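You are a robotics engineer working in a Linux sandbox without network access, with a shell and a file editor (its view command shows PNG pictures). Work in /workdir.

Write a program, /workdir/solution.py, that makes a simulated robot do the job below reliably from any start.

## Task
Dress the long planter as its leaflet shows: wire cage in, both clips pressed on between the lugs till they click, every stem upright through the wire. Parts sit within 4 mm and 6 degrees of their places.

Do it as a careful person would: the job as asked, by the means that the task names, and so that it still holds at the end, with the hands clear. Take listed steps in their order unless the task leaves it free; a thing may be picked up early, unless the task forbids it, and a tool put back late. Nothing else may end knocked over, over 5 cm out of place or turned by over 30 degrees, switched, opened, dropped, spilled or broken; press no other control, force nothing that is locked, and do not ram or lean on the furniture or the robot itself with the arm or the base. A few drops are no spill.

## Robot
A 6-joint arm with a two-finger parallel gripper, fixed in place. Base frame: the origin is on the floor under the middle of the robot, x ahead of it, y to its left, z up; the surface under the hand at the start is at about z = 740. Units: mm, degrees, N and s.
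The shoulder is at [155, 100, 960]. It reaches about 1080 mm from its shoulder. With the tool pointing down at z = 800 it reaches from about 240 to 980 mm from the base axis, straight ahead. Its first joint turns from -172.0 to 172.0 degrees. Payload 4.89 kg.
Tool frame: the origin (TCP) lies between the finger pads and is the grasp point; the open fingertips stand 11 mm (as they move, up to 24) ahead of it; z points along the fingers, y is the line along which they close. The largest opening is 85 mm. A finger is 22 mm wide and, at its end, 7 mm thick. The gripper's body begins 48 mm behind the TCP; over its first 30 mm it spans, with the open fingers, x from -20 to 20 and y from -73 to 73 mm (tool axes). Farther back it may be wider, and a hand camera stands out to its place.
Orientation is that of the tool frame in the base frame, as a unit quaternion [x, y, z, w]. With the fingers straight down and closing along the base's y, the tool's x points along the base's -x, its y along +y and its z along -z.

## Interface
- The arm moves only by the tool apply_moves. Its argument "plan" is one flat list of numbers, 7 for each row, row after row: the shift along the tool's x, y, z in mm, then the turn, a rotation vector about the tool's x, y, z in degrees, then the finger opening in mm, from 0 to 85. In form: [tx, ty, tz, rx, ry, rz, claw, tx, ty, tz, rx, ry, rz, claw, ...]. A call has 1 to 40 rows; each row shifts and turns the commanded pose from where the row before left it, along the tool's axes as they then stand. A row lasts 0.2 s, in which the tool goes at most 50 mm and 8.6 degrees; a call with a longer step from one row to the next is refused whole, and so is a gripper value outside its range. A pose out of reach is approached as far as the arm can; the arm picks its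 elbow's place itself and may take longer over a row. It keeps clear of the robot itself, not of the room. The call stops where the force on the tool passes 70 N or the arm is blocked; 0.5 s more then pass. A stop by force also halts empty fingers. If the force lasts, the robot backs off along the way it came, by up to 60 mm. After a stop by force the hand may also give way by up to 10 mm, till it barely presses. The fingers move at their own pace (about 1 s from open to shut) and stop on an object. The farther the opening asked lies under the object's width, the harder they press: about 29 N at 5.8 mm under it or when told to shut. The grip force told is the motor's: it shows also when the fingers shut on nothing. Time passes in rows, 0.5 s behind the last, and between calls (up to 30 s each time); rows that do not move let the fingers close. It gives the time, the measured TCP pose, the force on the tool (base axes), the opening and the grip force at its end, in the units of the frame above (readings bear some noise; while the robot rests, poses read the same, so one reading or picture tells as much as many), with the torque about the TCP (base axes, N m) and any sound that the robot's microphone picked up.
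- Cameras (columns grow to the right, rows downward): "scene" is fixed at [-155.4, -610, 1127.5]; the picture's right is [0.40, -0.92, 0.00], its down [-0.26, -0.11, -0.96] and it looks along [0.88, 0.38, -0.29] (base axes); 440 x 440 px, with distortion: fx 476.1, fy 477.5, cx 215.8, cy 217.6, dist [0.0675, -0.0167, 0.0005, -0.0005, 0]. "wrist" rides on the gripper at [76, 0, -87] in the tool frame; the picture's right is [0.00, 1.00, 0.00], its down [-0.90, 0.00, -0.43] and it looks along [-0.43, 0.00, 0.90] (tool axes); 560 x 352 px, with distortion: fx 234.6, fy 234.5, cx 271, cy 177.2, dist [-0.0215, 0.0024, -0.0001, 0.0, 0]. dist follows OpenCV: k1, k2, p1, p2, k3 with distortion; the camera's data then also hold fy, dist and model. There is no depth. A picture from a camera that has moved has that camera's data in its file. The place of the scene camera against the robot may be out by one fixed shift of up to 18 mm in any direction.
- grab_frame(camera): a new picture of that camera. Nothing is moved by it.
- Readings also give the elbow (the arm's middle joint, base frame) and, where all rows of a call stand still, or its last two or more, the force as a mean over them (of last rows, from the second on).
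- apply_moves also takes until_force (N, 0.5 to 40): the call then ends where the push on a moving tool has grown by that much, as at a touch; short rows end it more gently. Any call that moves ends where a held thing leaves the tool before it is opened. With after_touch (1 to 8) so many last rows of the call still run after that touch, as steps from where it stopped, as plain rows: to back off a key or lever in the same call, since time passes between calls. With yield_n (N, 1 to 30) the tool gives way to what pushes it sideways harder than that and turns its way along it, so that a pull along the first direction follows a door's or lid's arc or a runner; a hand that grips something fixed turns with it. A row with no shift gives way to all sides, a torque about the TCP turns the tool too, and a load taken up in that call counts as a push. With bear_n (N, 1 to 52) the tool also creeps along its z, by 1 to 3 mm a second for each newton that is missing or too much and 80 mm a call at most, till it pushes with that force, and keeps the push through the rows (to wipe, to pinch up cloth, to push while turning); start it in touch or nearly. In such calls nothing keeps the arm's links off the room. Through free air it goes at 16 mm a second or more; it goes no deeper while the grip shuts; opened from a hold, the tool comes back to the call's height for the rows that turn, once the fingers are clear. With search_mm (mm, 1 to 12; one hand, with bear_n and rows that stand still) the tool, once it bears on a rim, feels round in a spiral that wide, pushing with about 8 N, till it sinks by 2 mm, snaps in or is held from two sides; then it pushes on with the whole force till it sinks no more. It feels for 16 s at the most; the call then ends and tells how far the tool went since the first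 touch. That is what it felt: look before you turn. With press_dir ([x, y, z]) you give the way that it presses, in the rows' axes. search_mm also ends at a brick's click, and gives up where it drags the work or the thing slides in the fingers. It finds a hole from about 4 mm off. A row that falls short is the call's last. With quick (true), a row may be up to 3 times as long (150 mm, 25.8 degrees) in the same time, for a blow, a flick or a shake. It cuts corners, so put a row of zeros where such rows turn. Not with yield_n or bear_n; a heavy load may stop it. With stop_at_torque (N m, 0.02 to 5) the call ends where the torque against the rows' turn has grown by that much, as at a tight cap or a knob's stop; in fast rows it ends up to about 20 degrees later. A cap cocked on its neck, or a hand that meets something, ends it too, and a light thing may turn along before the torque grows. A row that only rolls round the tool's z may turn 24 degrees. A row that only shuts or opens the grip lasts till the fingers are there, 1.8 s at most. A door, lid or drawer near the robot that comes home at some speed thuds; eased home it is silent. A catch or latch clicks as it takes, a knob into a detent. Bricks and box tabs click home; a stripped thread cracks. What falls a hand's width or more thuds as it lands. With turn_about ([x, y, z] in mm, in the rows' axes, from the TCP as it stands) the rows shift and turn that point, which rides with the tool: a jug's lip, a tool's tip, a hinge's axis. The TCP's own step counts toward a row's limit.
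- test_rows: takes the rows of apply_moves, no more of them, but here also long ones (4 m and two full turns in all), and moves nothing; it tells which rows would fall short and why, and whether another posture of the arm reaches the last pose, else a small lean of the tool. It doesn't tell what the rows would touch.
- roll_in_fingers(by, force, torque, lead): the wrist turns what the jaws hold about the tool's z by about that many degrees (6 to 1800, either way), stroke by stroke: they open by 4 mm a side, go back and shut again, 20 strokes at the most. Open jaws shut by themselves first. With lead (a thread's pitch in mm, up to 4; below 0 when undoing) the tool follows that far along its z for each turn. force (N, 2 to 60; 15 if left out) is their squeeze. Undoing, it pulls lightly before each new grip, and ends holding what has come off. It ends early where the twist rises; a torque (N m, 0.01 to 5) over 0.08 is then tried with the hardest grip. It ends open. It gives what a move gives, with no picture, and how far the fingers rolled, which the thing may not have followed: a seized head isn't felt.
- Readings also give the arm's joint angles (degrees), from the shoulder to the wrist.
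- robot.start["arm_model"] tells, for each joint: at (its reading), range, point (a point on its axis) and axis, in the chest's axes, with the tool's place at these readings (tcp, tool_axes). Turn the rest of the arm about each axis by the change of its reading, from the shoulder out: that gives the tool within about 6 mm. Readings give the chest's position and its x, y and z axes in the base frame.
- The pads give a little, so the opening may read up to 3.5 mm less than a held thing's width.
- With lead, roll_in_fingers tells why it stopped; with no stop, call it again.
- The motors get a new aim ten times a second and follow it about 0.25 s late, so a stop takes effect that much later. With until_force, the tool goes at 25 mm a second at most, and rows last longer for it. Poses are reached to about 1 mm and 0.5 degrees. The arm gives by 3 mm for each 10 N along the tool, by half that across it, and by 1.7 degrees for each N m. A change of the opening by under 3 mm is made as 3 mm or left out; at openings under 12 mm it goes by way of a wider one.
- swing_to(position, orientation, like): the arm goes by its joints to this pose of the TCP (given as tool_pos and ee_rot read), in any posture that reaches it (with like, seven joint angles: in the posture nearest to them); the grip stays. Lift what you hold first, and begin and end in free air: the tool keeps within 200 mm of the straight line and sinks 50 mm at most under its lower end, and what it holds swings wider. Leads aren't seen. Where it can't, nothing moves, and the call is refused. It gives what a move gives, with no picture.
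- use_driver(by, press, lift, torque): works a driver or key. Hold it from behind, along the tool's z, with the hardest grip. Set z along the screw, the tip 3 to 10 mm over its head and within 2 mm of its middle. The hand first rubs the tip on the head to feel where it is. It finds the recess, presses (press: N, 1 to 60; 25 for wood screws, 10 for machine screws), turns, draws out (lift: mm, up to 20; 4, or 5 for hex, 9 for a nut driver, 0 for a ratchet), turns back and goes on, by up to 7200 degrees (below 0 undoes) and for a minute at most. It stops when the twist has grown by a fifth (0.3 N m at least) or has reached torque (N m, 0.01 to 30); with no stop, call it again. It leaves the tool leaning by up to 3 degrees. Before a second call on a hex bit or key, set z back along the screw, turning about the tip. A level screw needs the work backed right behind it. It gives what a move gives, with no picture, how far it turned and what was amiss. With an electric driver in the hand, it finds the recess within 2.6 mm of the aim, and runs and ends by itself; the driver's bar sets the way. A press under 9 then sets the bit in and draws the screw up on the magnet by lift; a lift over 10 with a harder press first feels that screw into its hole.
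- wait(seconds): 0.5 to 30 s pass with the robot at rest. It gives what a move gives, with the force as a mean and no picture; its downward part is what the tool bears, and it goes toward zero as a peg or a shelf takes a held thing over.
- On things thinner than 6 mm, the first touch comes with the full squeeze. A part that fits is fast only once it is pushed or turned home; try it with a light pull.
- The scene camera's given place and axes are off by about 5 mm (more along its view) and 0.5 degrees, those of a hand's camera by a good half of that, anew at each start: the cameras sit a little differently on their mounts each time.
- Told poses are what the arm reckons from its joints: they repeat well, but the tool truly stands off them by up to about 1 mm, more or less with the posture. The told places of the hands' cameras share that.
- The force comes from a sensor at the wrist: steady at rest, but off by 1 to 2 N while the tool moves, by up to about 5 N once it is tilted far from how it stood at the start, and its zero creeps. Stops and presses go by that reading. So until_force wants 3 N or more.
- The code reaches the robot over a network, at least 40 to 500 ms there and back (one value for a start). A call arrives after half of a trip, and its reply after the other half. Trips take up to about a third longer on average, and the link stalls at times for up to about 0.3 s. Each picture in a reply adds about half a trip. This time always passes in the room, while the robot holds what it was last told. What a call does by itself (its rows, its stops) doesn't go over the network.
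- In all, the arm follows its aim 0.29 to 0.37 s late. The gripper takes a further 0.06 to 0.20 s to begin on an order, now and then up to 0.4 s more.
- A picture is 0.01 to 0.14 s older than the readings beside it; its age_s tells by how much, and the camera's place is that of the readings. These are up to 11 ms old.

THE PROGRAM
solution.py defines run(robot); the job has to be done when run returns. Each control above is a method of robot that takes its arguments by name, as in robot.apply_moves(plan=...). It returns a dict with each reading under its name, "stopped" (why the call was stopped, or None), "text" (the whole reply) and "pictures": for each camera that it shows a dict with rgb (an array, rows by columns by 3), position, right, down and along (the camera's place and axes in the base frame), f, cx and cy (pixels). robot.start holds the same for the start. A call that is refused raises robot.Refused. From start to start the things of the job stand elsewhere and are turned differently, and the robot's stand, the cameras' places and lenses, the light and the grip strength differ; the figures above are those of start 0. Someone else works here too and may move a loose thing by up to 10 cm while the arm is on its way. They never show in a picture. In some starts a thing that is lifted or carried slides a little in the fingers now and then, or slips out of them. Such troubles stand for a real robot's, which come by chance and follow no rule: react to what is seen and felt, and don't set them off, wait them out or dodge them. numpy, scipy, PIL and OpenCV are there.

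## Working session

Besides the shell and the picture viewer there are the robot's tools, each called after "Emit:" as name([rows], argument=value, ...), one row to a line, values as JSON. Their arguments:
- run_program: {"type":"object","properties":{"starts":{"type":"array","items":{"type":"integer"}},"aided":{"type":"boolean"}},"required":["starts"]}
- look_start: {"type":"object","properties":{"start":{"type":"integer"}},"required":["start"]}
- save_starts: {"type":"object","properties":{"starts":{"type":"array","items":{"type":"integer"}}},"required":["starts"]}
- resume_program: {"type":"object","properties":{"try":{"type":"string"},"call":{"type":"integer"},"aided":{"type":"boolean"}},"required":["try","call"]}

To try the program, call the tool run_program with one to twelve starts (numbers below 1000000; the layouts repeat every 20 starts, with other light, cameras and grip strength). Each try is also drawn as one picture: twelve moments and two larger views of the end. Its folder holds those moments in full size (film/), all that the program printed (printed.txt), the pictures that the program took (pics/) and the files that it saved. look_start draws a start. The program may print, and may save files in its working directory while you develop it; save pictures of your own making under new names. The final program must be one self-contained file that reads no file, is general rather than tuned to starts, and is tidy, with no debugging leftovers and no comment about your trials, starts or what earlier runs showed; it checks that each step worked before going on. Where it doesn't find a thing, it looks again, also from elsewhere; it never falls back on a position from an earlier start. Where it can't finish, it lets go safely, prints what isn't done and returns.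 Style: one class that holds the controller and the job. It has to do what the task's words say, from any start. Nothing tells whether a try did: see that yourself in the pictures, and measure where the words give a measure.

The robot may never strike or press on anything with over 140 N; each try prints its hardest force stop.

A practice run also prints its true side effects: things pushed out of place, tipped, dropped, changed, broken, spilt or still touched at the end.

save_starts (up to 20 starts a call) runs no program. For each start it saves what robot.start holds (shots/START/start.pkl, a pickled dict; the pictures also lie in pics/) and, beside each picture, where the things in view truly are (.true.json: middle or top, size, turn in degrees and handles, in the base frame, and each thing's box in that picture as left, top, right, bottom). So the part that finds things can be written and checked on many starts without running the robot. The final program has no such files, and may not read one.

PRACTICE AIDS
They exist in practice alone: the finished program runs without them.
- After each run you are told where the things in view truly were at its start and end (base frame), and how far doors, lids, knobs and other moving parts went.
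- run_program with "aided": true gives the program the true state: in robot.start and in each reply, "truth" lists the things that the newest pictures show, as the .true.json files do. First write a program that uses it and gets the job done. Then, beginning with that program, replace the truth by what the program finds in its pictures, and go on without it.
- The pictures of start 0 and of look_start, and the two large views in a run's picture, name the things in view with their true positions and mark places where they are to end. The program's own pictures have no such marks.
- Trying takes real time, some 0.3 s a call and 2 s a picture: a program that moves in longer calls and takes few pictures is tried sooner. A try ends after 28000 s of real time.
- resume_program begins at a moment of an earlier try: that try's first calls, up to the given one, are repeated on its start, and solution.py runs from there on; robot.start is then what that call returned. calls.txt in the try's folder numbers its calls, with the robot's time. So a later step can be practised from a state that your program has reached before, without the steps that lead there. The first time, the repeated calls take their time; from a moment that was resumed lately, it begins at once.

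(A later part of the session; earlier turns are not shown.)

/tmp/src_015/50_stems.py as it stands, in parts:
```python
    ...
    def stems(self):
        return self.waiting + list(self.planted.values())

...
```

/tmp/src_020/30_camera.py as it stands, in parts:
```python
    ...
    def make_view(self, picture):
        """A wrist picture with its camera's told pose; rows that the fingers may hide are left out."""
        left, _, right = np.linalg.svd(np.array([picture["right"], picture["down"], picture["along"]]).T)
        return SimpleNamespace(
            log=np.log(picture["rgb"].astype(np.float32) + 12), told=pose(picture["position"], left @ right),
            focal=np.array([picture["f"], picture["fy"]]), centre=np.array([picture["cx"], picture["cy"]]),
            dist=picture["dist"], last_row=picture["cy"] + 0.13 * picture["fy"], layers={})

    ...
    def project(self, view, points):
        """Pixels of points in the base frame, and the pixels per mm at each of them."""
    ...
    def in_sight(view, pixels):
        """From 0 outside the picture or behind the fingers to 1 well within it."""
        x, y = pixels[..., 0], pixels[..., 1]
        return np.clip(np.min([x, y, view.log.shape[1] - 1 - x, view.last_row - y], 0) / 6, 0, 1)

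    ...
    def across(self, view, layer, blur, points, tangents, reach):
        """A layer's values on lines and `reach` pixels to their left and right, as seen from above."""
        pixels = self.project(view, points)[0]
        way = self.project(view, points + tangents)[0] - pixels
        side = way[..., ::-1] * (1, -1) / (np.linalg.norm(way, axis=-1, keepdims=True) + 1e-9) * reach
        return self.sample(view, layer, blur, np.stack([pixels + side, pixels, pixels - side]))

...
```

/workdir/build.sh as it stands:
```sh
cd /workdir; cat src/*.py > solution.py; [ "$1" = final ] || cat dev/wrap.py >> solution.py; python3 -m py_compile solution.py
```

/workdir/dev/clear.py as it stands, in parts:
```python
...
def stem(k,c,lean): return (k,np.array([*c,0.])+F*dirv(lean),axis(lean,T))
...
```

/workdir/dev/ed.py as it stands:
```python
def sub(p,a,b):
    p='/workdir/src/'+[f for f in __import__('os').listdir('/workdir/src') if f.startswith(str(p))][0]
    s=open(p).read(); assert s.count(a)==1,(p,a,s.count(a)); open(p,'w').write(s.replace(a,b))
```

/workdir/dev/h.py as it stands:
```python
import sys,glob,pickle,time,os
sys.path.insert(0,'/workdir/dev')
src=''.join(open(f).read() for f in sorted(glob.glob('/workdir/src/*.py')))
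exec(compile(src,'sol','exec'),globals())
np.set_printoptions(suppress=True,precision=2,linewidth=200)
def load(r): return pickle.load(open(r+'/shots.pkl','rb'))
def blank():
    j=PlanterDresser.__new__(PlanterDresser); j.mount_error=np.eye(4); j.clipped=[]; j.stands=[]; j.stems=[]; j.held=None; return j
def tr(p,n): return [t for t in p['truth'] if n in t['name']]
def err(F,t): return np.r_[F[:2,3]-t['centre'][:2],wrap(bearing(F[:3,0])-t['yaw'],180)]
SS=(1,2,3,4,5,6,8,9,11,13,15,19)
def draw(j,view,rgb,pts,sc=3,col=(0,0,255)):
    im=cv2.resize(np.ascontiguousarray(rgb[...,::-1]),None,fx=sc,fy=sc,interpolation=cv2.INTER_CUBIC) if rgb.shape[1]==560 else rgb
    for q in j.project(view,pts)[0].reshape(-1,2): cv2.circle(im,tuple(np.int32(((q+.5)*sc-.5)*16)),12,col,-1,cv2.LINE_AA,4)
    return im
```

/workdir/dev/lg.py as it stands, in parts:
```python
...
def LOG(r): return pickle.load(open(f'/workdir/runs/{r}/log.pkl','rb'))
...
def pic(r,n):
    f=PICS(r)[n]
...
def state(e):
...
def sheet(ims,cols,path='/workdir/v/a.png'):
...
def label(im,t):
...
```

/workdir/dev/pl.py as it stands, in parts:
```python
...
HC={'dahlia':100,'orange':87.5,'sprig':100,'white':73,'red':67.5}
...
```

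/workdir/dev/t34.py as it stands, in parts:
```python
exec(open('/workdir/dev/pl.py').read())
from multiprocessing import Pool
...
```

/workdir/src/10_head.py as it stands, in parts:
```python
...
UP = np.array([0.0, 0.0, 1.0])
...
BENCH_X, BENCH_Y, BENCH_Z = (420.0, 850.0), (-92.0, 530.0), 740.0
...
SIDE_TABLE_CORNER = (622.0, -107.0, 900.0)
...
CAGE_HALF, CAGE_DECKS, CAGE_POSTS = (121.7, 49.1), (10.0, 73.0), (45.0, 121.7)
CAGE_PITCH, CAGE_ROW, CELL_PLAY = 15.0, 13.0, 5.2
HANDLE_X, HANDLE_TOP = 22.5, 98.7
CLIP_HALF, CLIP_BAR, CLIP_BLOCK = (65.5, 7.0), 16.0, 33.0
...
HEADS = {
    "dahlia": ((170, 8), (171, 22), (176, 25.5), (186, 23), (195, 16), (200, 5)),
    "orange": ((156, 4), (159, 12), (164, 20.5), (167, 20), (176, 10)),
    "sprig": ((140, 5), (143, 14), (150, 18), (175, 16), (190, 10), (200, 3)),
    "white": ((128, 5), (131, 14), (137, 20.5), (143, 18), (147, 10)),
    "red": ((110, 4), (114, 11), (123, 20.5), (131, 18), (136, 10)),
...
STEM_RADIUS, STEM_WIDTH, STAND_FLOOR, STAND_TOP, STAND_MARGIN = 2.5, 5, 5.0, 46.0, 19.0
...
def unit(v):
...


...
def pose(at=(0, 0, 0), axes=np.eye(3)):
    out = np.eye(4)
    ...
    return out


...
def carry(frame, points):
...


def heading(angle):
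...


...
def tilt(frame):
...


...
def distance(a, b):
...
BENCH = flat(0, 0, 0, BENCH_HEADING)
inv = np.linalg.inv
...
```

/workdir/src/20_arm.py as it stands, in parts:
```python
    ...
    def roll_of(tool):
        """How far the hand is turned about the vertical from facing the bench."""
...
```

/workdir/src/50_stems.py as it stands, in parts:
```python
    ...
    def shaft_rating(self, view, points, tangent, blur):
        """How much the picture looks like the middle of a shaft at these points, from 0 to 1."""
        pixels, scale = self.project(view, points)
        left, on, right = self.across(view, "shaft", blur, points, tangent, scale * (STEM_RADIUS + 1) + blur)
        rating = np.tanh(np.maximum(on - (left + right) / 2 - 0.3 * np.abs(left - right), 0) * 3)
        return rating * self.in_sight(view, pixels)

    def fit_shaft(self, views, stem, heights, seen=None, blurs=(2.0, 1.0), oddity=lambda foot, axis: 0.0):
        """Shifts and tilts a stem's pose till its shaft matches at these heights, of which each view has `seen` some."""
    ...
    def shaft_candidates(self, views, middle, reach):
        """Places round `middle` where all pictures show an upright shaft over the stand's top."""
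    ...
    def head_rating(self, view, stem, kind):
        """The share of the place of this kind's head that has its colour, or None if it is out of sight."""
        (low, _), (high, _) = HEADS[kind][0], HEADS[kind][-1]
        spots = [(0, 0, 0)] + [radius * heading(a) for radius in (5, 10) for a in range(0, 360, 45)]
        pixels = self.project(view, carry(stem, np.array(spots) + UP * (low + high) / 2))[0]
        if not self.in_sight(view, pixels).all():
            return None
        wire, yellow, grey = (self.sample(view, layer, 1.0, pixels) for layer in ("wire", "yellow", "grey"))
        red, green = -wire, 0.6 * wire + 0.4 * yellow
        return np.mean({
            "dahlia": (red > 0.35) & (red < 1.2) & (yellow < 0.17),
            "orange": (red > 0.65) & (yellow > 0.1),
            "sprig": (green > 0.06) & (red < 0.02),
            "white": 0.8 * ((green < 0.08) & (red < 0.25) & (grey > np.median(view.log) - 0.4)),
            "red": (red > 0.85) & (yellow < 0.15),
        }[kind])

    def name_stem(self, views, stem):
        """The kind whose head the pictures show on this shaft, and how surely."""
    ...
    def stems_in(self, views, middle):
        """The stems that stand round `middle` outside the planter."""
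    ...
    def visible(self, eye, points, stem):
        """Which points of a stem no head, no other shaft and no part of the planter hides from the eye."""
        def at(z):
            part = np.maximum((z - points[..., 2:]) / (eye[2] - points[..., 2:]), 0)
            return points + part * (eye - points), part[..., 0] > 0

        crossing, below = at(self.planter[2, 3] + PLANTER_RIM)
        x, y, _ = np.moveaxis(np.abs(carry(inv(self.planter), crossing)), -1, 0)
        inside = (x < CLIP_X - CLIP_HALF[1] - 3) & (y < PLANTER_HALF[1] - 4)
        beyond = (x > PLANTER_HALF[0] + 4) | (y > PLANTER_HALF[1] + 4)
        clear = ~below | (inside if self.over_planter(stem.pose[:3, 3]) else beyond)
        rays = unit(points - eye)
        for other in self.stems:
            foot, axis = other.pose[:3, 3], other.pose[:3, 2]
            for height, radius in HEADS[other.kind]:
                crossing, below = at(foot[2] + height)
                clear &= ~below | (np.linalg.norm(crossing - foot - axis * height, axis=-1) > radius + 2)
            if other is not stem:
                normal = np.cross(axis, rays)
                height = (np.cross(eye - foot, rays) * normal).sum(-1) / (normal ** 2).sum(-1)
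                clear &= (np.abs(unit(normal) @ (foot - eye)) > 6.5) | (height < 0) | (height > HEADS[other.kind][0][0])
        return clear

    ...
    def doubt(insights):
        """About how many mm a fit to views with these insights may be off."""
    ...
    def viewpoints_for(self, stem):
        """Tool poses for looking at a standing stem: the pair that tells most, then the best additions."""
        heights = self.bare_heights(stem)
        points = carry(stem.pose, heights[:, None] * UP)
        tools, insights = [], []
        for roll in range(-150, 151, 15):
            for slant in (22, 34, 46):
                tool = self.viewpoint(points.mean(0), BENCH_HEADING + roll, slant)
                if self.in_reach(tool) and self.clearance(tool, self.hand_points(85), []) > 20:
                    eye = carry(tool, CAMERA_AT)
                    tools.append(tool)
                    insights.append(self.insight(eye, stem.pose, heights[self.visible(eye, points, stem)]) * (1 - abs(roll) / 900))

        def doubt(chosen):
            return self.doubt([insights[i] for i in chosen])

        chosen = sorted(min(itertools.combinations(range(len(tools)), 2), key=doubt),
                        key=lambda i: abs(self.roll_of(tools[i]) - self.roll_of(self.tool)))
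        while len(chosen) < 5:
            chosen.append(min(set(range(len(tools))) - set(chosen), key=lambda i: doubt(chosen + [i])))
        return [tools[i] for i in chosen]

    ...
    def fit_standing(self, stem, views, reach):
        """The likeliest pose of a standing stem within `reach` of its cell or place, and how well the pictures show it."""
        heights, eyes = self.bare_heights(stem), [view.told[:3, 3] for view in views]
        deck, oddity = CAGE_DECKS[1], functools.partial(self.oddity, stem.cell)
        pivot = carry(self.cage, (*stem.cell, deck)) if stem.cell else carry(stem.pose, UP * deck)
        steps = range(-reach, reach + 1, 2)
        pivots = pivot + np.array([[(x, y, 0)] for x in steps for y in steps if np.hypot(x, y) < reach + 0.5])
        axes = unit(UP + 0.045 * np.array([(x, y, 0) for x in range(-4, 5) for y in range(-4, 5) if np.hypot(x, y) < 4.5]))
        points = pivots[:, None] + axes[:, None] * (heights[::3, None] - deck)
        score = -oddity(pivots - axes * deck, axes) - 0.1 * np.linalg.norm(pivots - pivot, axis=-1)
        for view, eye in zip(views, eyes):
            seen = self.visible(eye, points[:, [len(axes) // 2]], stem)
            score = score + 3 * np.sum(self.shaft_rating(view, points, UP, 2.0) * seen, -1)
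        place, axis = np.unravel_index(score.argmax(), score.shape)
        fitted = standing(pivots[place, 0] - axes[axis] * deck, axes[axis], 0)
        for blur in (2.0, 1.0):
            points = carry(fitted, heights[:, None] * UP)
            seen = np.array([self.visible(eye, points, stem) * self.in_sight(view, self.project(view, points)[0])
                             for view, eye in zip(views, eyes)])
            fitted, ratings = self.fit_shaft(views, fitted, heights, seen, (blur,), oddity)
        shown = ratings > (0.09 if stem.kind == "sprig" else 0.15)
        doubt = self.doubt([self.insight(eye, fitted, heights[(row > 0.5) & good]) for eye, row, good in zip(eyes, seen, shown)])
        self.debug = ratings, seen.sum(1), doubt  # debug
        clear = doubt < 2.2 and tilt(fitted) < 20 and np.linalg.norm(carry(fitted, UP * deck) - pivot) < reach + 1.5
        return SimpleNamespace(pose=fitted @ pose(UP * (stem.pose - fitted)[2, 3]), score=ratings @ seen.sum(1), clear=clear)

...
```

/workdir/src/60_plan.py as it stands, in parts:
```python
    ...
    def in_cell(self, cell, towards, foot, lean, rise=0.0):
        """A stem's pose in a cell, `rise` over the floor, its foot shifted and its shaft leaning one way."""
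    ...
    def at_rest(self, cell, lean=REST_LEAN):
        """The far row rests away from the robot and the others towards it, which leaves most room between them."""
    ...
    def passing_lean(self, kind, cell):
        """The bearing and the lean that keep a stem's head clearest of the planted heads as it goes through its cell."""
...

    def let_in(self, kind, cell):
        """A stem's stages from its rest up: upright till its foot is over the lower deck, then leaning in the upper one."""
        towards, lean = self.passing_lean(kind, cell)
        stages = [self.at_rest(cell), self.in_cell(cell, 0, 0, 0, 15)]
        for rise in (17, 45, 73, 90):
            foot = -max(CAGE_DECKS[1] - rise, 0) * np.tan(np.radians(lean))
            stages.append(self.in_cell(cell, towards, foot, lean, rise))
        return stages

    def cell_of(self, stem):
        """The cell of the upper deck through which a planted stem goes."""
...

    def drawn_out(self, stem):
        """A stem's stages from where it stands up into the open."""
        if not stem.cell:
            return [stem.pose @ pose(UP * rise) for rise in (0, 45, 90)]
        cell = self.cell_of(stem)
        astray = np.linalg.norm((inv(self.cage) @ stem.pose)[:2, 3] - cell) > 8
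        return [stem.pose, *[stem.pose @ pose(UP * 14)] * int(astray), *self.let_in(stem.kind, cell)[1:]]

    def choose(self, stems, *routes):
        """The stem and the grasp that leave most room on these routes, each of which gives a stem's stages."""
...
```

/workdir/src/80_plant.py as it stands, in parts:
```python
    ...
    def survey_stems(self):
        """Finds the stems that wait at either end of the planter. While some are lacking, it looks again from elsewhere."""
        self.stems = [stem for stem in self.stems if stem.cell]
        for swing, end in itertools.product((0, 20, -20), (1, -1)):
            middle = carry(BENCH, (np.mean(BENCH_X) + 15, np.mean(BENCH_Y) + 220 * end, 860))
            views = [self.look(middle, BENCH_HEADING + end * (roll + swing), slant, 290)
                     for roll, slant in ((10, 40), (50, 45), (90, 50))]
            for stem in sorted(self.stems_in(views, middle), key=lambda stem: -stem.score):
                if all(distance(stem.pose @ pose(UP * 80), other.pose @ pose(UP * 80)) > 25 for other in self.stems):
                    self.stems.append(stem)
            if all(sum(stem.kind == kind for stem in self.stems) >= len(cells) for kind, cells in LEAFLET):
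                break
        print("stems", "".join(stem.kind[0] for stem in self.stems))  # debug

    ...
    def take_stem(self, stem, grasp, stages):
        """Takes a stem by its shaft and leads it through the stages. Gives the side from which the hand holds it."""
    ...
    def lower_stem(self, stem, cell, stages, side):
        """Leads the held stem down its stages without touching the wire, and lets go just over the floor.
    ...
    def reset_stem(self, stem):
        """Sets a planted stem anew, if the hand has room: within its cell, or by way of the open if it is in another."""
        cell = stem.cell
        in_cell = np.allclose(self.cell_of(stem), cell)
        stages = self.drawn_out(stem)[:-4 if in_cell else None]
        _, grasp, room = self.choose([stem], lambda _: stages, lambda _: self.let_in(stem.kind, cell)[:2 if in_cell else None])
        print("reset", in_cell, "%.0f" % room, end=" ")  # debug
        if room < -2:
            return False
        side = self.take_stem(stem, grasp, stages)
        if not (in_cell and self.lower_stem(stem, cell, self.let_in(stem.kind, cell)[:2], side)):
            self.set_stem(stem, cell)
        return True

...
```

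View /workdir/v/a.png

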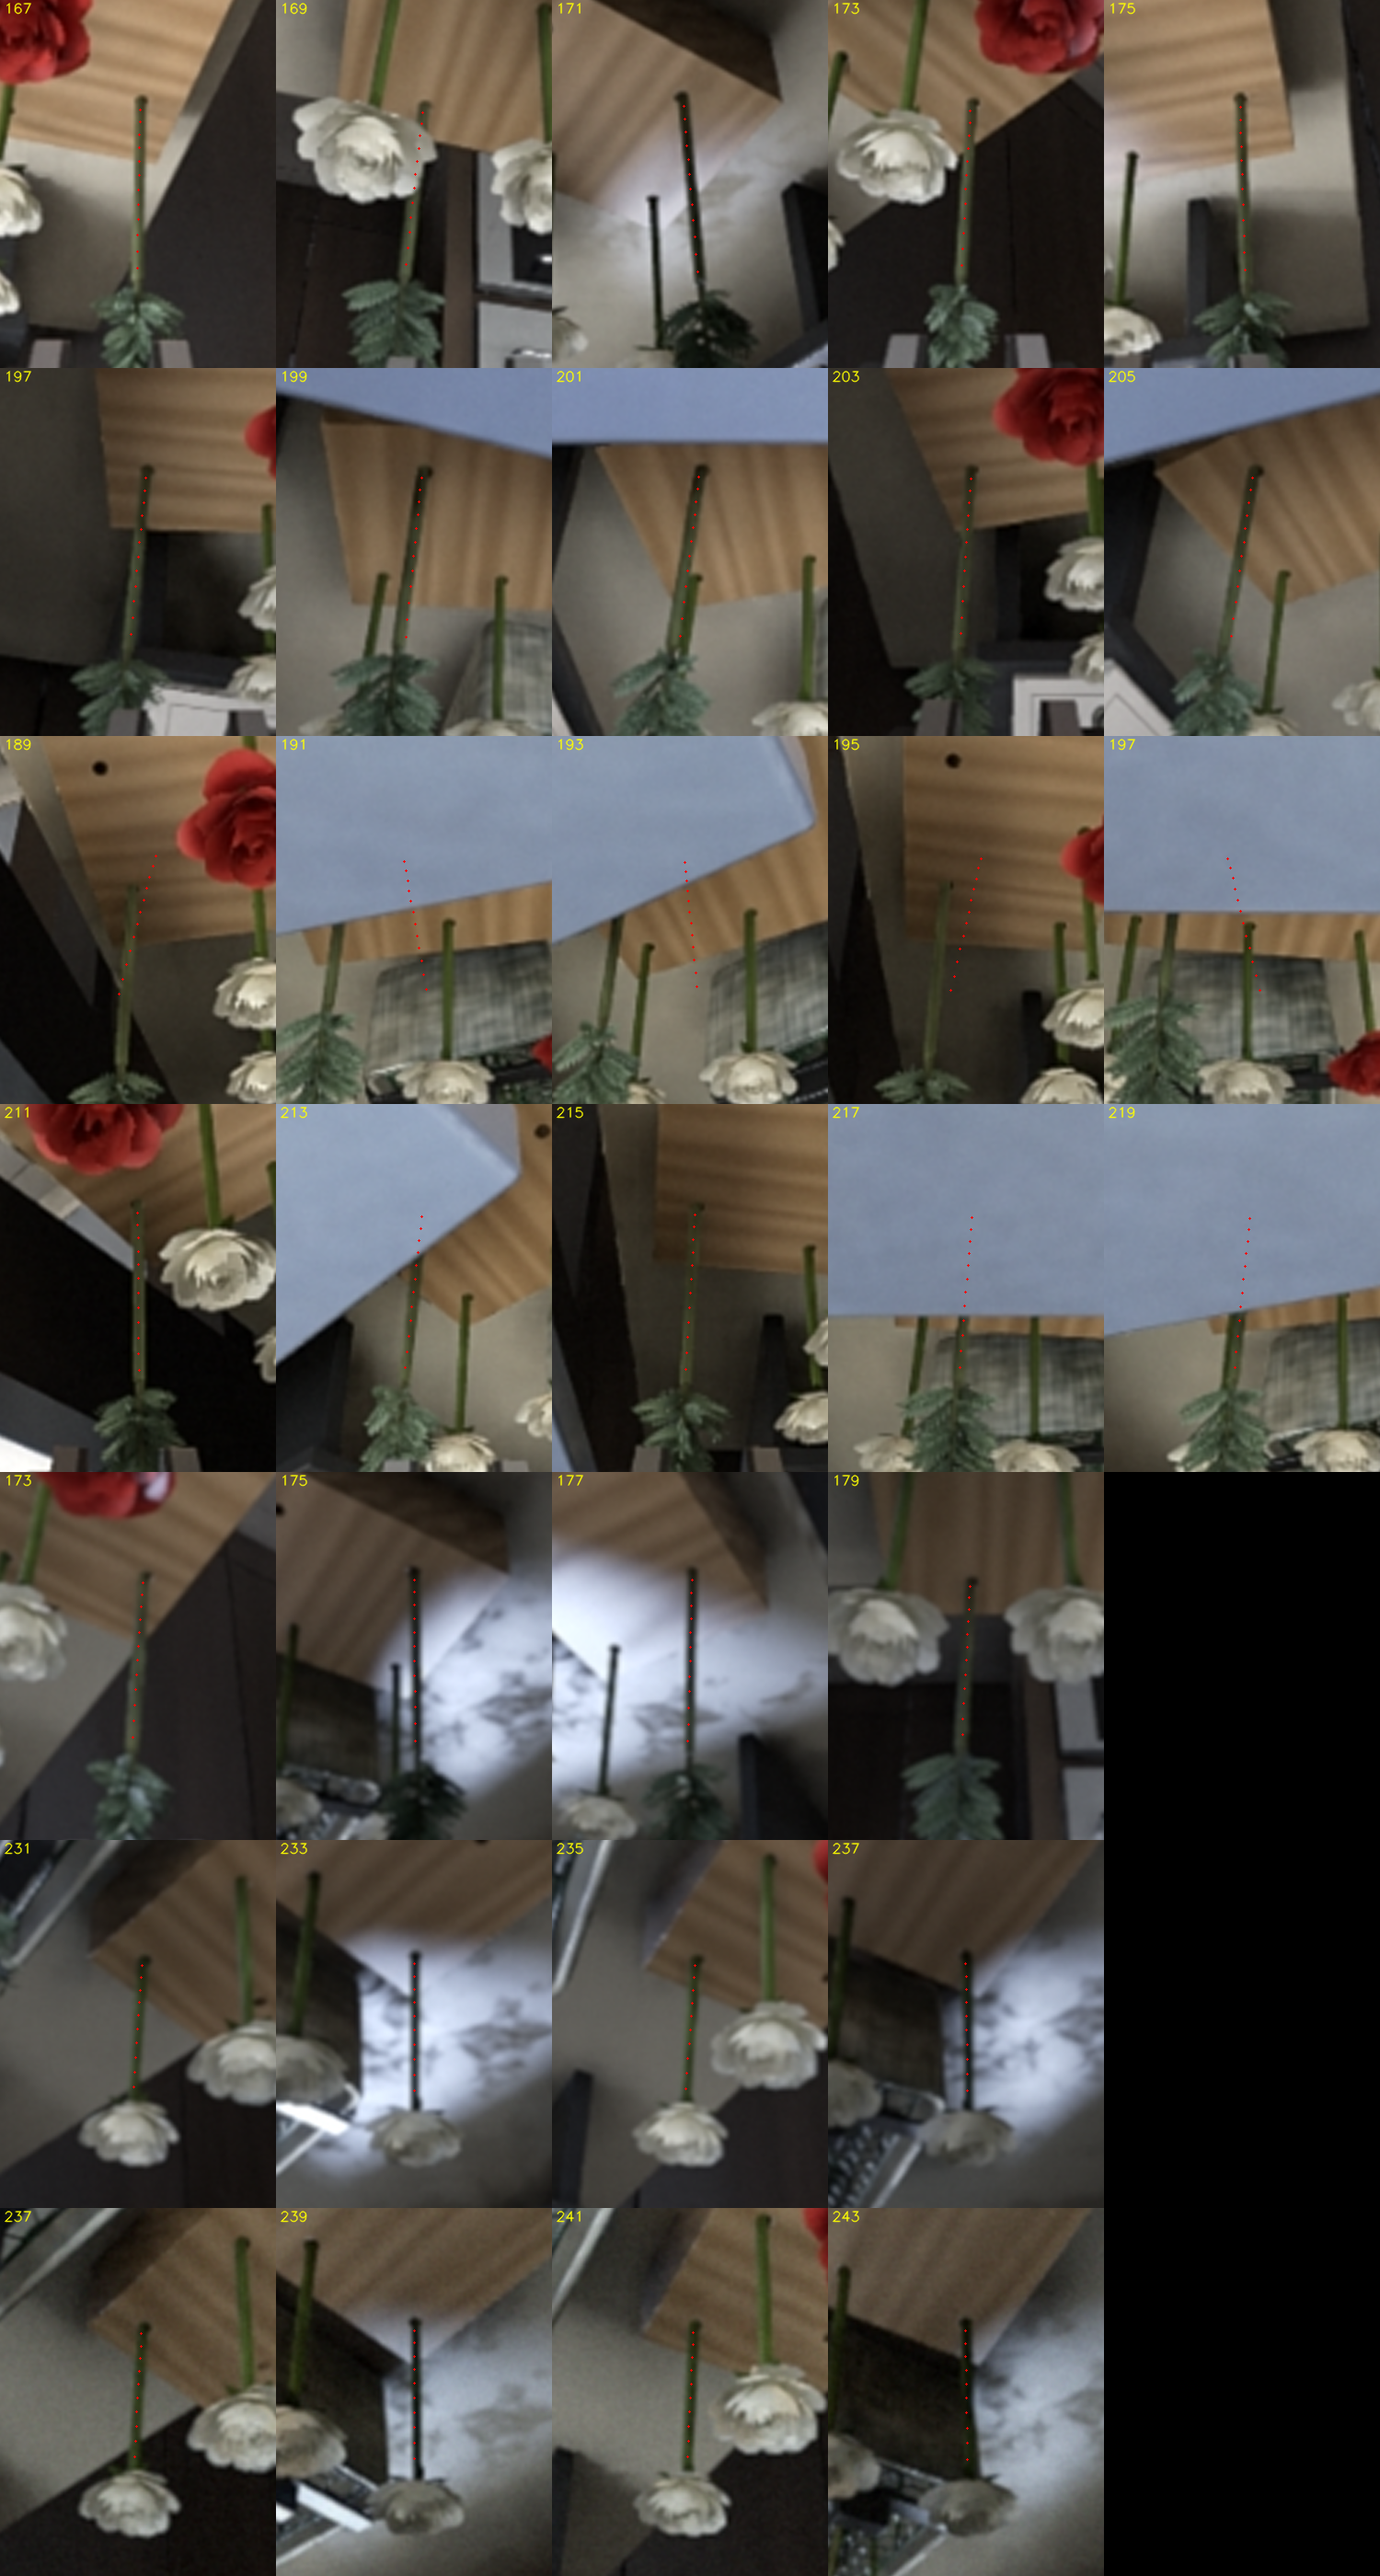

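```bash
cd /workdir && cat > dev/t37.py <<'EOF'
exec(open('/workdir/dev/pl.py').read())
from multiprocessing import Pool
for a in sys.argv[1:]:
    if '=' in a: exec(a)
RUNS=sorted(x.split('/')[-1] for x in glob.glob('/workdir/runs/02[2-9]*')+glob.glob('/workdir/runs/03*')+glob.glob('/workdir/runs/020*'))
def truth(L):
    T=[]
    for e in L:
        for t in e['truth'] or []:
            if any(k in t['name'] for k in HEADS) and all(np.linalg.norm(np.subtract(t['centre'],o['centre']))>15 for o in T): T.append(t)
    return T
def one(r):
    L=LOG(r); ns=[e['n'] for e in L if e['where'].startswith('snap<look<survey_stems<take_stock')][:6]
    if len(ns)<6: return r+' none'
    T=truth(L[:ns[-1]])
    if not T: return r+' unaided'
    j=state(L[ns[0]-1]); j.stems=[]; o=r; views=iter([j.make_view(pic(r,n)) for n in ns])
    class Done(Exception): pass
    def look(*a):
        try: return next(views)
        except StopIteration: raise Done()
    j.look=look; globals()['print']=lambda *a,**k:0
    try: j.survey_stems()
    except Done: o+=' MORE'
    o+=' n%d'%len(j.stems)
    for st in j.stems:
        c=carry(st.pose,UP*HC[st.kind]); t=min(T,key=lambda t:np.linalg.norm(t['centre']-c)); d=np.linalg.norm((t['centre']-c)[:2])
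        if d>4.5 or st.kind not in t['name'] or st.score<.16: o+=' | %s(%s) d%.0f t%.0f sc%.2f v%d'%(st.kind,t['name'].split()[1],d,tilt(st.pose),st.score,carry(inv(BENCH),c)[1])
    return o
if sys.argv[0].endswith('t37.py'):
    with Pool(2) as p: sys.stdout.write('\n'.join(p.map(one,RUNS))+'\n')
EOF
time python3 dev/t37.py
```

```text
020_start0 none
020_start15 n13
020_start4 n13
020_start8 MORE n12
022_start20 n13
022_start21 n14 | sprig(green) d31 t1 sc0.17 v-27
022_start22 n13 | sprig(green) d27 t3 sc0.21 v465 | sprig(green) d37 t1 sc0.19 v5
022_start23 MORE n12
022_start24 n13
022_start25 n13
022_start26 MORE n12
022_start27 n13 | sprig(green) d11 t4 sc0.21 v-16
022_start28 n13
022_start29 n13
022_start30 n13
022_start31 MORE n12
real	1m21.771s
user	2m38.305s
sys	0m2.788s
```

```bash
cd /workdir && cat > dev/t38.py <<'EOF'
sys_argv=__import__('sys').argv; A=sys_argv[1:]; sys_argv[1:]=[]
exec(open('/workdir/dev/t37.py').read())
ims=[]
for a in A:
    r,end=a.split(':'); end=int(end); L=LOG(r); ns=[e['n'] for e in L if e['where'].startswith('snap<look<survey_stems<take_stock')][:6]
    T=truth(L[:ns[-1]]); j=state(L[ns[0]-1]); j.stems=[]; ns=ns[:3] if end==1 else ns[3:]; V=[j.make_view(pic(r,n)) for n in ns]
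    middle = carry(BENCH, (np.mean(BENCH_X) + 15, np.mean(BENCH_Y) + 220 * end, 860))
    t=min([t for t in T if 'sprig' in t['name']],key=lambda t:np.linalg.norm(t['centre']-middle)); c=np.array(t['centre'])
    C=j.shaft_candidates(V,middle,200); print(r,len(C),[(i,int(np.linalg.norm((p[:3,3]-c)[:2]))) for i,p in enumerate(C) if np.linalg.norm((p[:3,3]-c)[:2])<45])
    S=[s for s in j.stems_in(V,middle) if np.linalg.norm((s.pose[:3,3]-c)[:2])<45]
    for s in S: print('  ',s.kind,carry(s.pose,UP*100)-c,'%.1f %.2f'%(tilt(s.pose),s.score),j.fit_shaft(V,s.pose,np.arange(46,130,2.),blurs=(1.,))[1])
    p,ra=j.fit_shaft(V,pose(c-UP*100),np.arange(46,130,2.)); print('   true',carry(p,UP*100)-c,ra,j.name_stem(V,p))
    for n,v in zip(ns,V):
        sc=3; im=cv2.resize(np.ascontiguousarray(pic(r,n)['rgb'][...,::-1]),None,fx=sc,fy=sc,interpolation=cv2.INTER_CUBIC)
        for P,col in [(p,(0,255,255))]+[(s.pose,(0,0,255)) for s in S]:
            for a in (j.project(v,carry(P,np.arange(46,140,8)[:,None]*UP))[0]+.5)*sc-.5: cv2.circle(im,tuple(np.int32(a)),1,col,-1)
        q=np.int32(j.project(v,c)[0]*sc); x,y=np.clip(q-(170,140),0,None); im=im[y:y+320,x:x+340]; ims.append(label(np.pad(im,((0,320-im.shape[0]),(0,340-im.shape[1]),(0,0))),r[4:]+' %d'%n))
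sheet(ims,3)
EOF
python3 dev/t38.py 022_start22:1 022_start22:-1 022_start21:-1 022_start26:1 022_start26:-1
```

```text
022_start22 12 [(7, 2), (8, 28), (10, 19)]
   sprig [-26.53   4.4   -0.04] 3.3 0.21 [0.   0.17 0.25]
   true [-3.07  1.47 -0.02] [0.15 0.22 0.12] ('white', np.float64(0.04183006535947713))
022_start22 23 [(5, 4), (7, 35), (10, 24), (11, 28), (12, 39)]
   sprig [-11.03  35.37  -0.  ] 1.0 0.19 [0.   0.16 0.41]
   sprig [-15.74  19.48  -0.01] 1.1 0.12 [0.18 0.   0.29]
   true [-2.57  1.84 -0.01] [0.21 0.21 0.15] ('dahlia', 0.0)
022_start21 25 [(5, 2), (6, 19), (7, 30), (9, 18), (11, 22), (12, 31), (21, 39)]
   sprig [-0.75  1.84 -0.01] 2.3 0.43 [0.19 0.19 0.14]
   sprig [-0.79 31.49 -0.  ] 0.9 0.17 [0.   0.17 0.33]
   sprig [-9.78 19.48 -0.04] 3.2 0.14 [0.22 0.   0.22]
   true [-0.7   1.98 -0.  ] [0.19 0.19 0.14] ('sprig', np.float64(1.0))
022_start26 8 [(6, 2), (7, 37)]
   sprig [-1.23  2.17 -0.04] 3.1 0.36 [0.14 0.12 0.19]
   true [-1.22  2.17 -0.02] [0.14 0.12 0.19] ('sprig', np.float64(0.9599665208541518))
022_start26 8 [(5, 13), (6, 9), (7, 10)]
   true [-0.2   0.54 -0.03] [0.   0.17 0.06] ('sprig', np.float64(0.9405630759473413))
```

View /workdir/v/a.png

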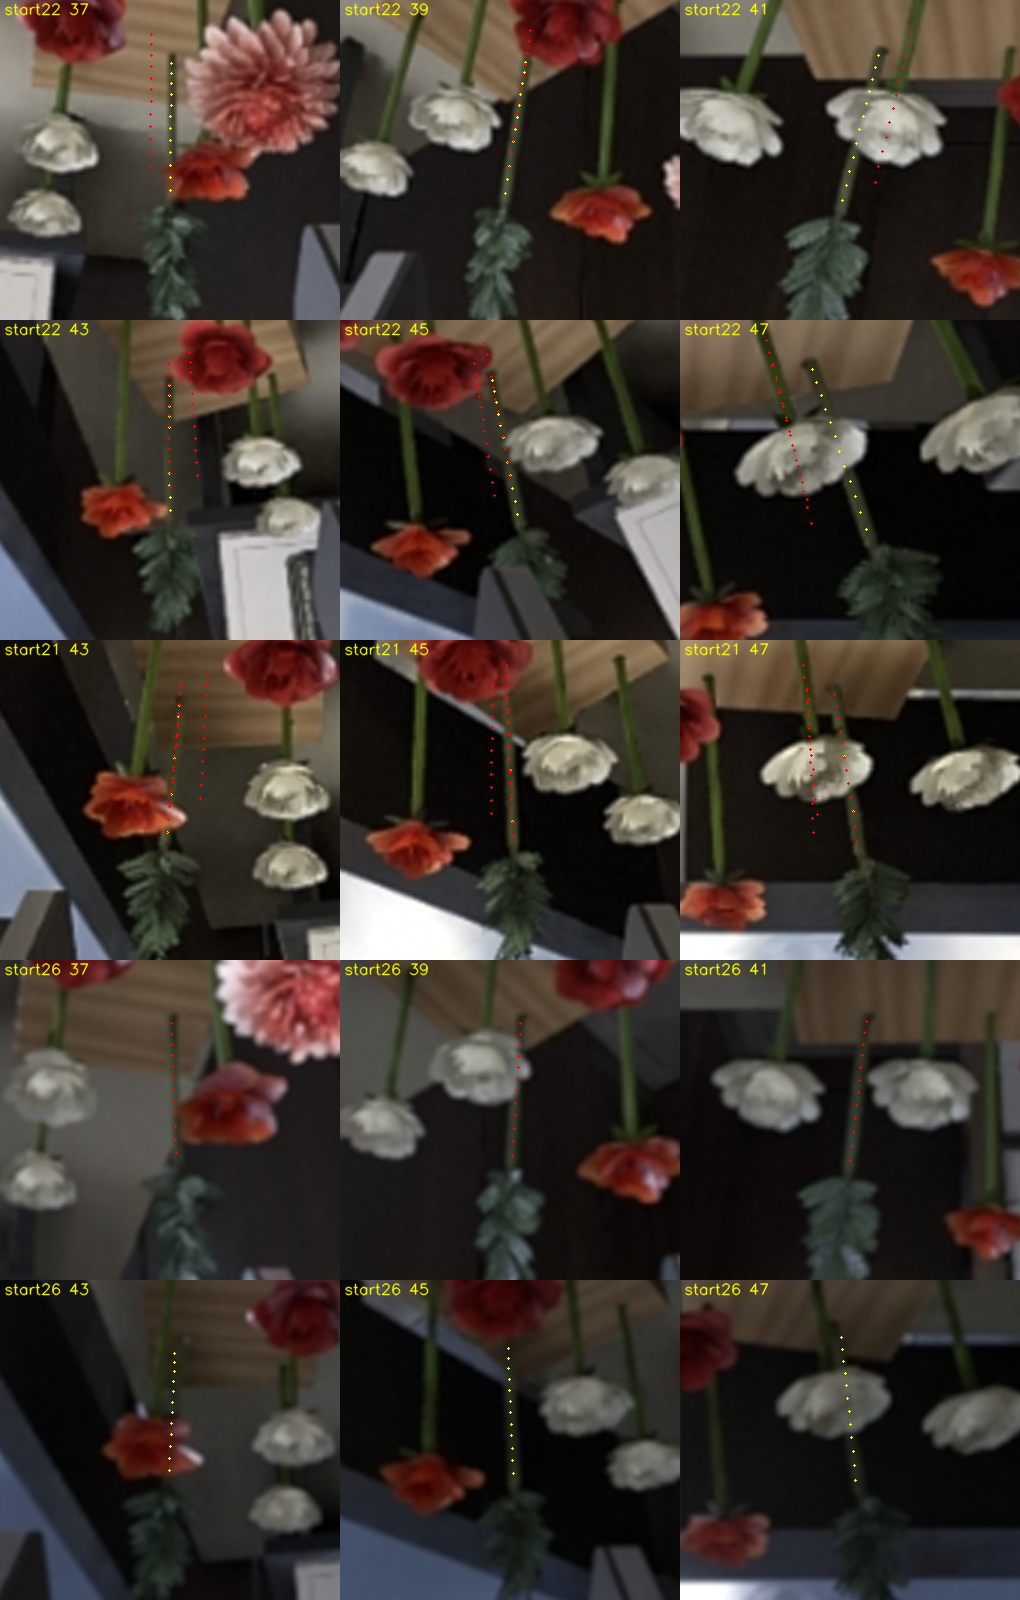

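```bash
cd /workdir && cat > /tmp/e.py <<'EOF'
exec(open('/workdir/dev/ed.py').read())
sub(50,'''        """How much the picture looks like the middle of a shaft at these points, from 0 to 1."""
        pixels, scale = self.project(view, points)
        left, on, right = self.across(view, "shaft", blur, points, tangent, scale * (STEM_RADIUS + 1) + blur)
        rating = np.tanh(np.maximum(on - (left + right) / 2 - 0.3 * np.abs(left - right), 0) * 3)
        return rating * self.in_sight(view, pixels)
''','''        """How much the picture looks like a shaft at these points, green or dark against the light, from 0 to 1."""
        pixels, scale = self.project(view, points)
        reach = scale * (STEM_RADIUS + 1) + blur
        left, on, right = self.across(view, "shaft", blur, points, tangent, reach)
        green = on - (left + right) / 2 - 0.3 * np.abs(left - right)
        left, on, right = self.across(view, "grey", blur, points, tangent, reach)
        dark = KD * (np.minimum(left, right) - on - KE)
        return np.tanh(3 * np.maximum(np.maximum(green, dark), 0)) * self.in_sight(view, pixels)
''')
sub(10,'CELL_PLAY = 15.0, 13.0, 5.2','CELL_PLAY = 15.0, 13.0, 5.2\nKD, KE = 0.2, 0.2')
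sub(50,'''        (low, _), (high, _) = HEADS[kind][0], HEADS[kind][-1]
        spots = [(0, 0, 0)] + [radius * heading(a) for radius in (5, 10) for a in range(0, 360, 45)]
        pixels = self.project(view, carry(stem, np.array(spots) + UP * (low + high) / 2))[0]
''','''        low, high = HEADS[kind][0][0], HEADS[kind][-1][0]
        spots = [(0, 0, 0)] + [radius * heading(a) for radius in (5, 10) for a in range(0, 360, 45)]
        pixels = self.project(view, carry(stem, np.array(spots) + UP * min((low + high) / 2, low + 18)))[0]
''')
sub(50,'''        """Which points of a stem no head, no other shaft and no part of the planter hides from the eye."""''',
'''        """Which points of a stem no head, no other shaft, the planter or the side table hides from the eye."""''')
sub(50,'''        rays = unit(points - eye)
''','''        x, y, _ = np.moveaxis(carry(inv(BENCH), at(SIDE_TABLE_CORNER[2])[0]), -1, 0)
        clear &= (x < SIDE_TABLE_CORNER[0]) | (y > SIDE_TABLE_CORNER[1])
        rays = unit(points - eye)
''')
sub(50,'''        """Tool poses for looking at a standing stem: the pair that tells most, then the best additions."""''',
'''        """Tool poses for looking at a standing stem: the pair that tells most, then the best from other sides."""''')
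sub(50,'''        chosen = sorted(min(itertools.combinations(range(len(tools)), 2), key=doubt),
                        key=lambda i: abs(self.roll_of(tools[i]) - self.roll_of(self.tool)))
        while len(chosen) < 5:
            chosen.append(min(set(range(len(tools))) - set(chosen), key=lambda i: doubt(chosen + [i])))
''','''        def worst_doubt(added):
            """The doubt with one more view, should an earlier one have shown nothing, nor those like it."""
            return max(doubt([i for i in (*chosen, added) if abs(rolls[i] - rolls[blind]) > 20]) for blind in chosen)

        rolls = [self.roll_of(tool) for tool in tools]
        chosen = sorted(min(itertools.combinations(range(len(tools)), 2), key=doubt),
                        key=lambda i: abs(rolls[i] - self.roll_of(self.tool)))
        while len(chosen) < 5:
            chosen.append(min(set(range(len(tools))) - set(chosen), key=worst_doubt))
''')
sub(80,'''                if all(distance(stem.pose @ pose(UP * 80), other.pose @ pose(UP * 80)) > 25 for other in self.stems):
                    self.stems.append(stem)
''','''                apart = all(distance(stem.pose @ pose(UP * 80), other.pose @ pose(UP * 80)) > 25 for other in self.stems)
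                # A faint stem may be made up of the shafts of others, so it has to show without those.
                if apart and (stem.score > KS or self.fit_standing(stem, views, 2).doubt < KT):
                    self.stems.append(stem)
''')
sub(10,'KD, KE = 0.2, 0.2','KD, KE, KS, KT = 0.2, 0.2, 0.3, 4')
sub(50,'score=ratings @ seen.sum(1), clear=clear)','score=ratings @ seen.sum(1), clear=clear, doubt=doubt)')
EOF
python3 /tmp/e.py && python3 dev/t37.py && python3 dev/t34.py && python3 dev/t36.py 022_start26 022_start30 022_start24
```

```text
020_start0 none
020_start15 n13
020_start4 n13
020_start8 MORE n12
022_start20 n13
022_start21 n13
022_start22 n13
022_start23 MORE n12
022_start24 n13
022_start25 n13
022_start26 MORE n12
022_start27 MORE n12
022_start28 n13
022_start29 n13
022_start30 n13
022_start31 MORE n12
dahlia 23 clear 23 tilt err 0.16 sd 0.27 >1.5: 0 centre [0.08 0.08] [0.77 0.52] f>3.4: 1
orange 54 clear 54 tilt err 0.02 sd 0.33 >1.5: 0 centre [0.1  0.09] [1.01 0.83] f>3.4: 4
sprig 45 clear 43 tilt err -0.28 sd 0.51 >1.5: 1 centre [-0.19  1.37] [1.67 1.61] f>3.4: 1
white 92 clear 91 tilt err -0.09 sd 1.04 >1.5: 2 centre [0.08 0.16] [0.84 0.77] f>3.4: 9
red 85 clear 84 tilt err -0.39 sd 0.61 >1.5: 6 centre [-0.02  0.19] [0.64 0.79] f>3.4: 11
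022_start26 [2, 3, 2, 4, 2, 4, 2, 2, 2, 2, 2, 2, 2]
173 sprig 2 True [-0.84  2.   -0.03] 3.0 3 [0.27 0.29] [43. 43.] 1.1496298908234404
173 sprig 3 True [-0.83  1.99 -0.02] 3.0 3 [0.27 0.29 0.35] [43. 43. 43.] 0.9941042271136019
173 sprig 4 True [-0.89  2.15 -0.01] 2.8 3 [0.27 0.29 0.35 0.25] [43. 43. 43. 43.] 0.8392816493341622
231 white 2 True [ 0.67 -1.1  26.  ] 2.8 3 [0.48 0.34] [36. 37.] 1.3743325873914873
231 white 3 True [ 0.7  -1.05 26.  ] 2.8 3 [0.48 0.34 0.48] [36. 37. 37.] 1.1777154567464363
231 white 4 True [ 0.73 -1.06 25.99] 2.9 3 [0.48 0.34 0.48 0.32] [36. 37. 37. 37.] 0.9632748526514557
022_start30 [2, 2, 2, 2, 2, 2, 4, 2, 2, 2, 2, 2, 2]
237 white 2 True [-0.14 -0.17 26.01] 2.4 3 [0.55 0.43] [37. 37.] 1.3526339028926566
237 white 3 True [-0.3 -0.4 26. ] 2.5 3 [0.55 0.43 0.55] [37. 37. 37.] 1.1714797572040654
237 white 4 True [-0.6 -0.3 26. ] 2.5 3 [0.55 0.41 0.55 0.49] [37. 37. 37. 37.] 0.956110519024356
022_start24 [2, 2, 2, 2, 3, 2, 2, 2, 2, 2, 2, 2, 2]
```

```bash
cd /workdir && python3 - <<'EOF'
exec(open('/workdir/dev/h.py').read())
D=pickle.load(open('dev/eps.pkl','rb')); R=pickle.load(open('/tmp/R.pkl','rb'))
for d,r in zip(D,R):
    if not r[0] or abs(r[2]-d['t']['tilt'])>1.7: print(d['r'],d['ns'][0],len(d['ns']),d['kind'][0],'%g,%g'%d['cell'],'true',d['t']['tilt'],r[0],r[1],'%.1f'%r[2],r[3],r[4][0],r[4][1])
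EOF
sed -i 's/^    for st in j.stems:$/    o+=" lacks "+" ".join(t["name"].split()[1]+str(carry(inv(BENCH),t["centre"])[:2].round()) for t in T if all(np.linalg.norm((s.pose[:3,3]-t["centre"])[:2])>15 for s in j.stems))\n    for st in j.stems:/' dev/t37.py; python3 dev/t37.py | grep MORE
```

```text
022_start21 407 2 r 67.5,-39 true 4 True [-0.12 -1.64] 2.1 [ 0.41 -0.62] [0.19 0.3 ] [33. 42.]
022_start22 598 2 w 22.5,39 true 3 True [-0.07  1.48] 1.0 [-1.32  2.52] [0.24 0.36] [25. 40.]
022_start23 222 5 s 90,0 true 7 False [-0.43  0.81] 5.0 [ 0.65 -0.2 ] [0.13 0.08 0.11 0.04 0.05] [65. 65. 65. 62. 63.]
022_start23 651 5 w 22.5,-39 true 4 False [  5.74 -17.5 ] 12.5 [ 1.1  -1.56] [0.33 0.02 0.07 0.07 0.38] [59. 40. 36. 59. 21.]
022_start26 517 5 r 67.5,-39 true 3 False [ 1.11 -3.18] 2.0 [-0.5  -0.15] [0.25 0.08 0.04 0.11 0.36] [30. 35. 35. 21. 16.]
022_start28 578 2 r -67.5,39 true 5 True [-0.13 -0.  ] 3.2 [-0.84  0.97] [0.29 0.45] [20. 40.]
022_start31 653 5 s 90,0 true 4 False [ 0.04 -1.12] 3.4 [2.4  1.99] [0.1  0.11 0.11 0.1  0.1 ] [1.43 1.43 1.43 1.42 1.43]
020_start8 MORE n12 lacks orange[647. -54.]
022_start23 MORE n12 lacks orange[607. 483.]
022_start26 MORE n12 lacks green[735. -42.]
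022_start27 MORE n12 lacks green[754. -22.]
022_start31 MORE n12 lacks green[748. 450.]
```

```bash
cd /workdir && grep -n "KD\|KE\b\|KS\|KT\b" src/*.py && cat > /tmp/e.py <<'EOF'
exec(open('/workdir/dev/ed.py').read())
sub(10,'\nKD, KE, KS, KT = 0.2, 0.2, 0.3, 4','')
sub(50,'dark = KD * (np.minimum(left, right) - on - KE)','dark = 0.2 * (np.minimum(left, right) - on - 0.2)')
sub(80,'stem.score > KS or self.fit_standing(stem, views, 2).doubt < KT','stem.score > 0.3 or self.fit_standing(stem, views, 2).doubt < 4')
# one way to give a stem's stages
sub(60,'''        """A stem's stages from its rest up: upright till its foot is over the lower deck, then leaning in the upper one."""
        towards, lean = self.passing_lean(kind, cell)
        stages = [self.at_rest(cell), self.in_cell(cell, 0, 0, 0, 15)]
''','''        """A stem's stages from its rest up: upright till its foot is over the lower deck, then leaning in the upper one."""
        towards, lean = self.passing_lean(kind, cell)
        stages = self.settling(cell)
''')
sub(60,'''    def let_in(self, kind, cell):''','''    def settling(self, cell):
        """A stem's stages from its rest up to where its foot is over the lower deck."""
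        return [self.at_rest(cell), self.in_cell(cell, 0, 0, 0, 15)]

    def let_in(self, kind, cell):''')
sub(60,'''    def drawn_out(self, stem):
        """A stem's stages from where it stands up into the open."""
        if not stem.cell:
            return [stem.pose @ pose(UP * rise) for rise in (0, 45, 90)]
        cell = self.cell_of(stem)
        astray = np.linalg.norm((inv(self.cage) @ stem.pose)[:2, 3] - cell) > 8
        return [stem.pose, *[stem.pose @ pose(UP * 14)] * int(astray), *self.let_in(stem.kind, cell)[1:]]
''','''    def eased(self, stem):
        """A planted stem's stages from where it stands till it hangs upright, its foot over the lower deck."""
        cell = self.cell_of(stem)
        astray = np.linalg.norm((inv(self.cage) @ stem.pose)[:2, 3] - cell) > 8
        return [stem.pose, *([stem.pose @ pose(UP * 14)] if astray else []), self.settling(cell)[1]]

    def drawn_out(self, stem):
        """A stem's stages from where it stands up into the open."""
        if stem.cell:
            return self.eased(stem) + self.let_in(stem.kind, self.cell_of(stem))[2:]
        return [stem.pose @ pose(UP * rise) for rise in (0, 45, 90)]
''')
sub(80,'''        stages = self.drawn_out(stem)[:-4 if in_cell else None]
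        _, grasp, room = self.choose([stem], lambda _: stages, lambda _: self.let_in(stem.kind, cell)[:2 if in_cell else None])
''','''        up, down = (self.eased(stem), self.settling(cell)) if in_cell else (self.drawn_out(stem), self.let_in(stem.kind, cell))
        _, grasp, room = self.choose([stem], lambda _: up, lambda _: down)
''')
sub(80,'''        side = self.take_stem(stem, grasp, stages)
        if not (in_cell and self.lower_stem(stem, cell, self.let_in(stem.kind, cell)[:2], side)):
''','''        side = self.take_stem(stem, grasp, up)
        if not (in_cell and self.lower_stem(stem, cell, down, side)):
''')
EOF
python3 /tmp/e.py && sed -i 's/^CAP = .*/CAP = 125/' dev/wrap.py && sh build.sh && echo built
```

```text
src/10_head.py:33:CAGE_HALF, CAGE_DECKS, CAGE_POSTS = (121.7, 49.1), (10.0, 73.0), (45.0, 121.7)
src/10_head.py:35:KD, KE, KS, KT = 0.2, 0.2, 0.3, 4
src/10_head.py:92:    "cage": SimpleNamespace(layer="wire", half=CAGE_HALF, top=CAGE_DECKS[1] + 1, rough=0.4, sure=0.16,
src/20_arm.py:159:        parts = [(0, 0, PLANTER_FLOOR + CAGE_DECKS[1] + 1, *CAGE_HALF)]
src/40_parts.py:6:        low, top = CAGE_DECKS
src/40_parts.py:53:            ray = place + UP * CAGE_DECKS[1] - view.told[:3, 3]
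src/50_stems.py:10:        dark = KD * (np.minimum(left, right) - on - KE)
src/50_stems.py:162:        for deck in CAGE_DECKS:
src/50_stems.py:170:        deck, oddity = CAGE_DECKS[1], functools.partial(self.oddity, stem.cell)
src/60_plan.py:67:            gaps = [np.linalg.norm(cell + slope * (at[2] - CAGE_DECKS[1]) - at[:2]) - radius - other for at, other in heads]
src/60_plan.py:77:            foot = -max(CAGE_DECKS[1] - rise, 0) * np.tan(np.radians(lean))
src/60_plan.py:83:        return nearest_cell(carry(inv(self.cage) @ stem.pose, UP * CAGE_DECKS[1]))
src/70_fit.py:25:            views = [self.look(carry(cage, UP * CAGE_DECKS[1]), BENCH_HEADING + roll, slant, 250)
src/80_plant.py:14:                if apart and (stem.score > KS or self.fit_standing(stem, views, 2).doubt < KT):
built
```

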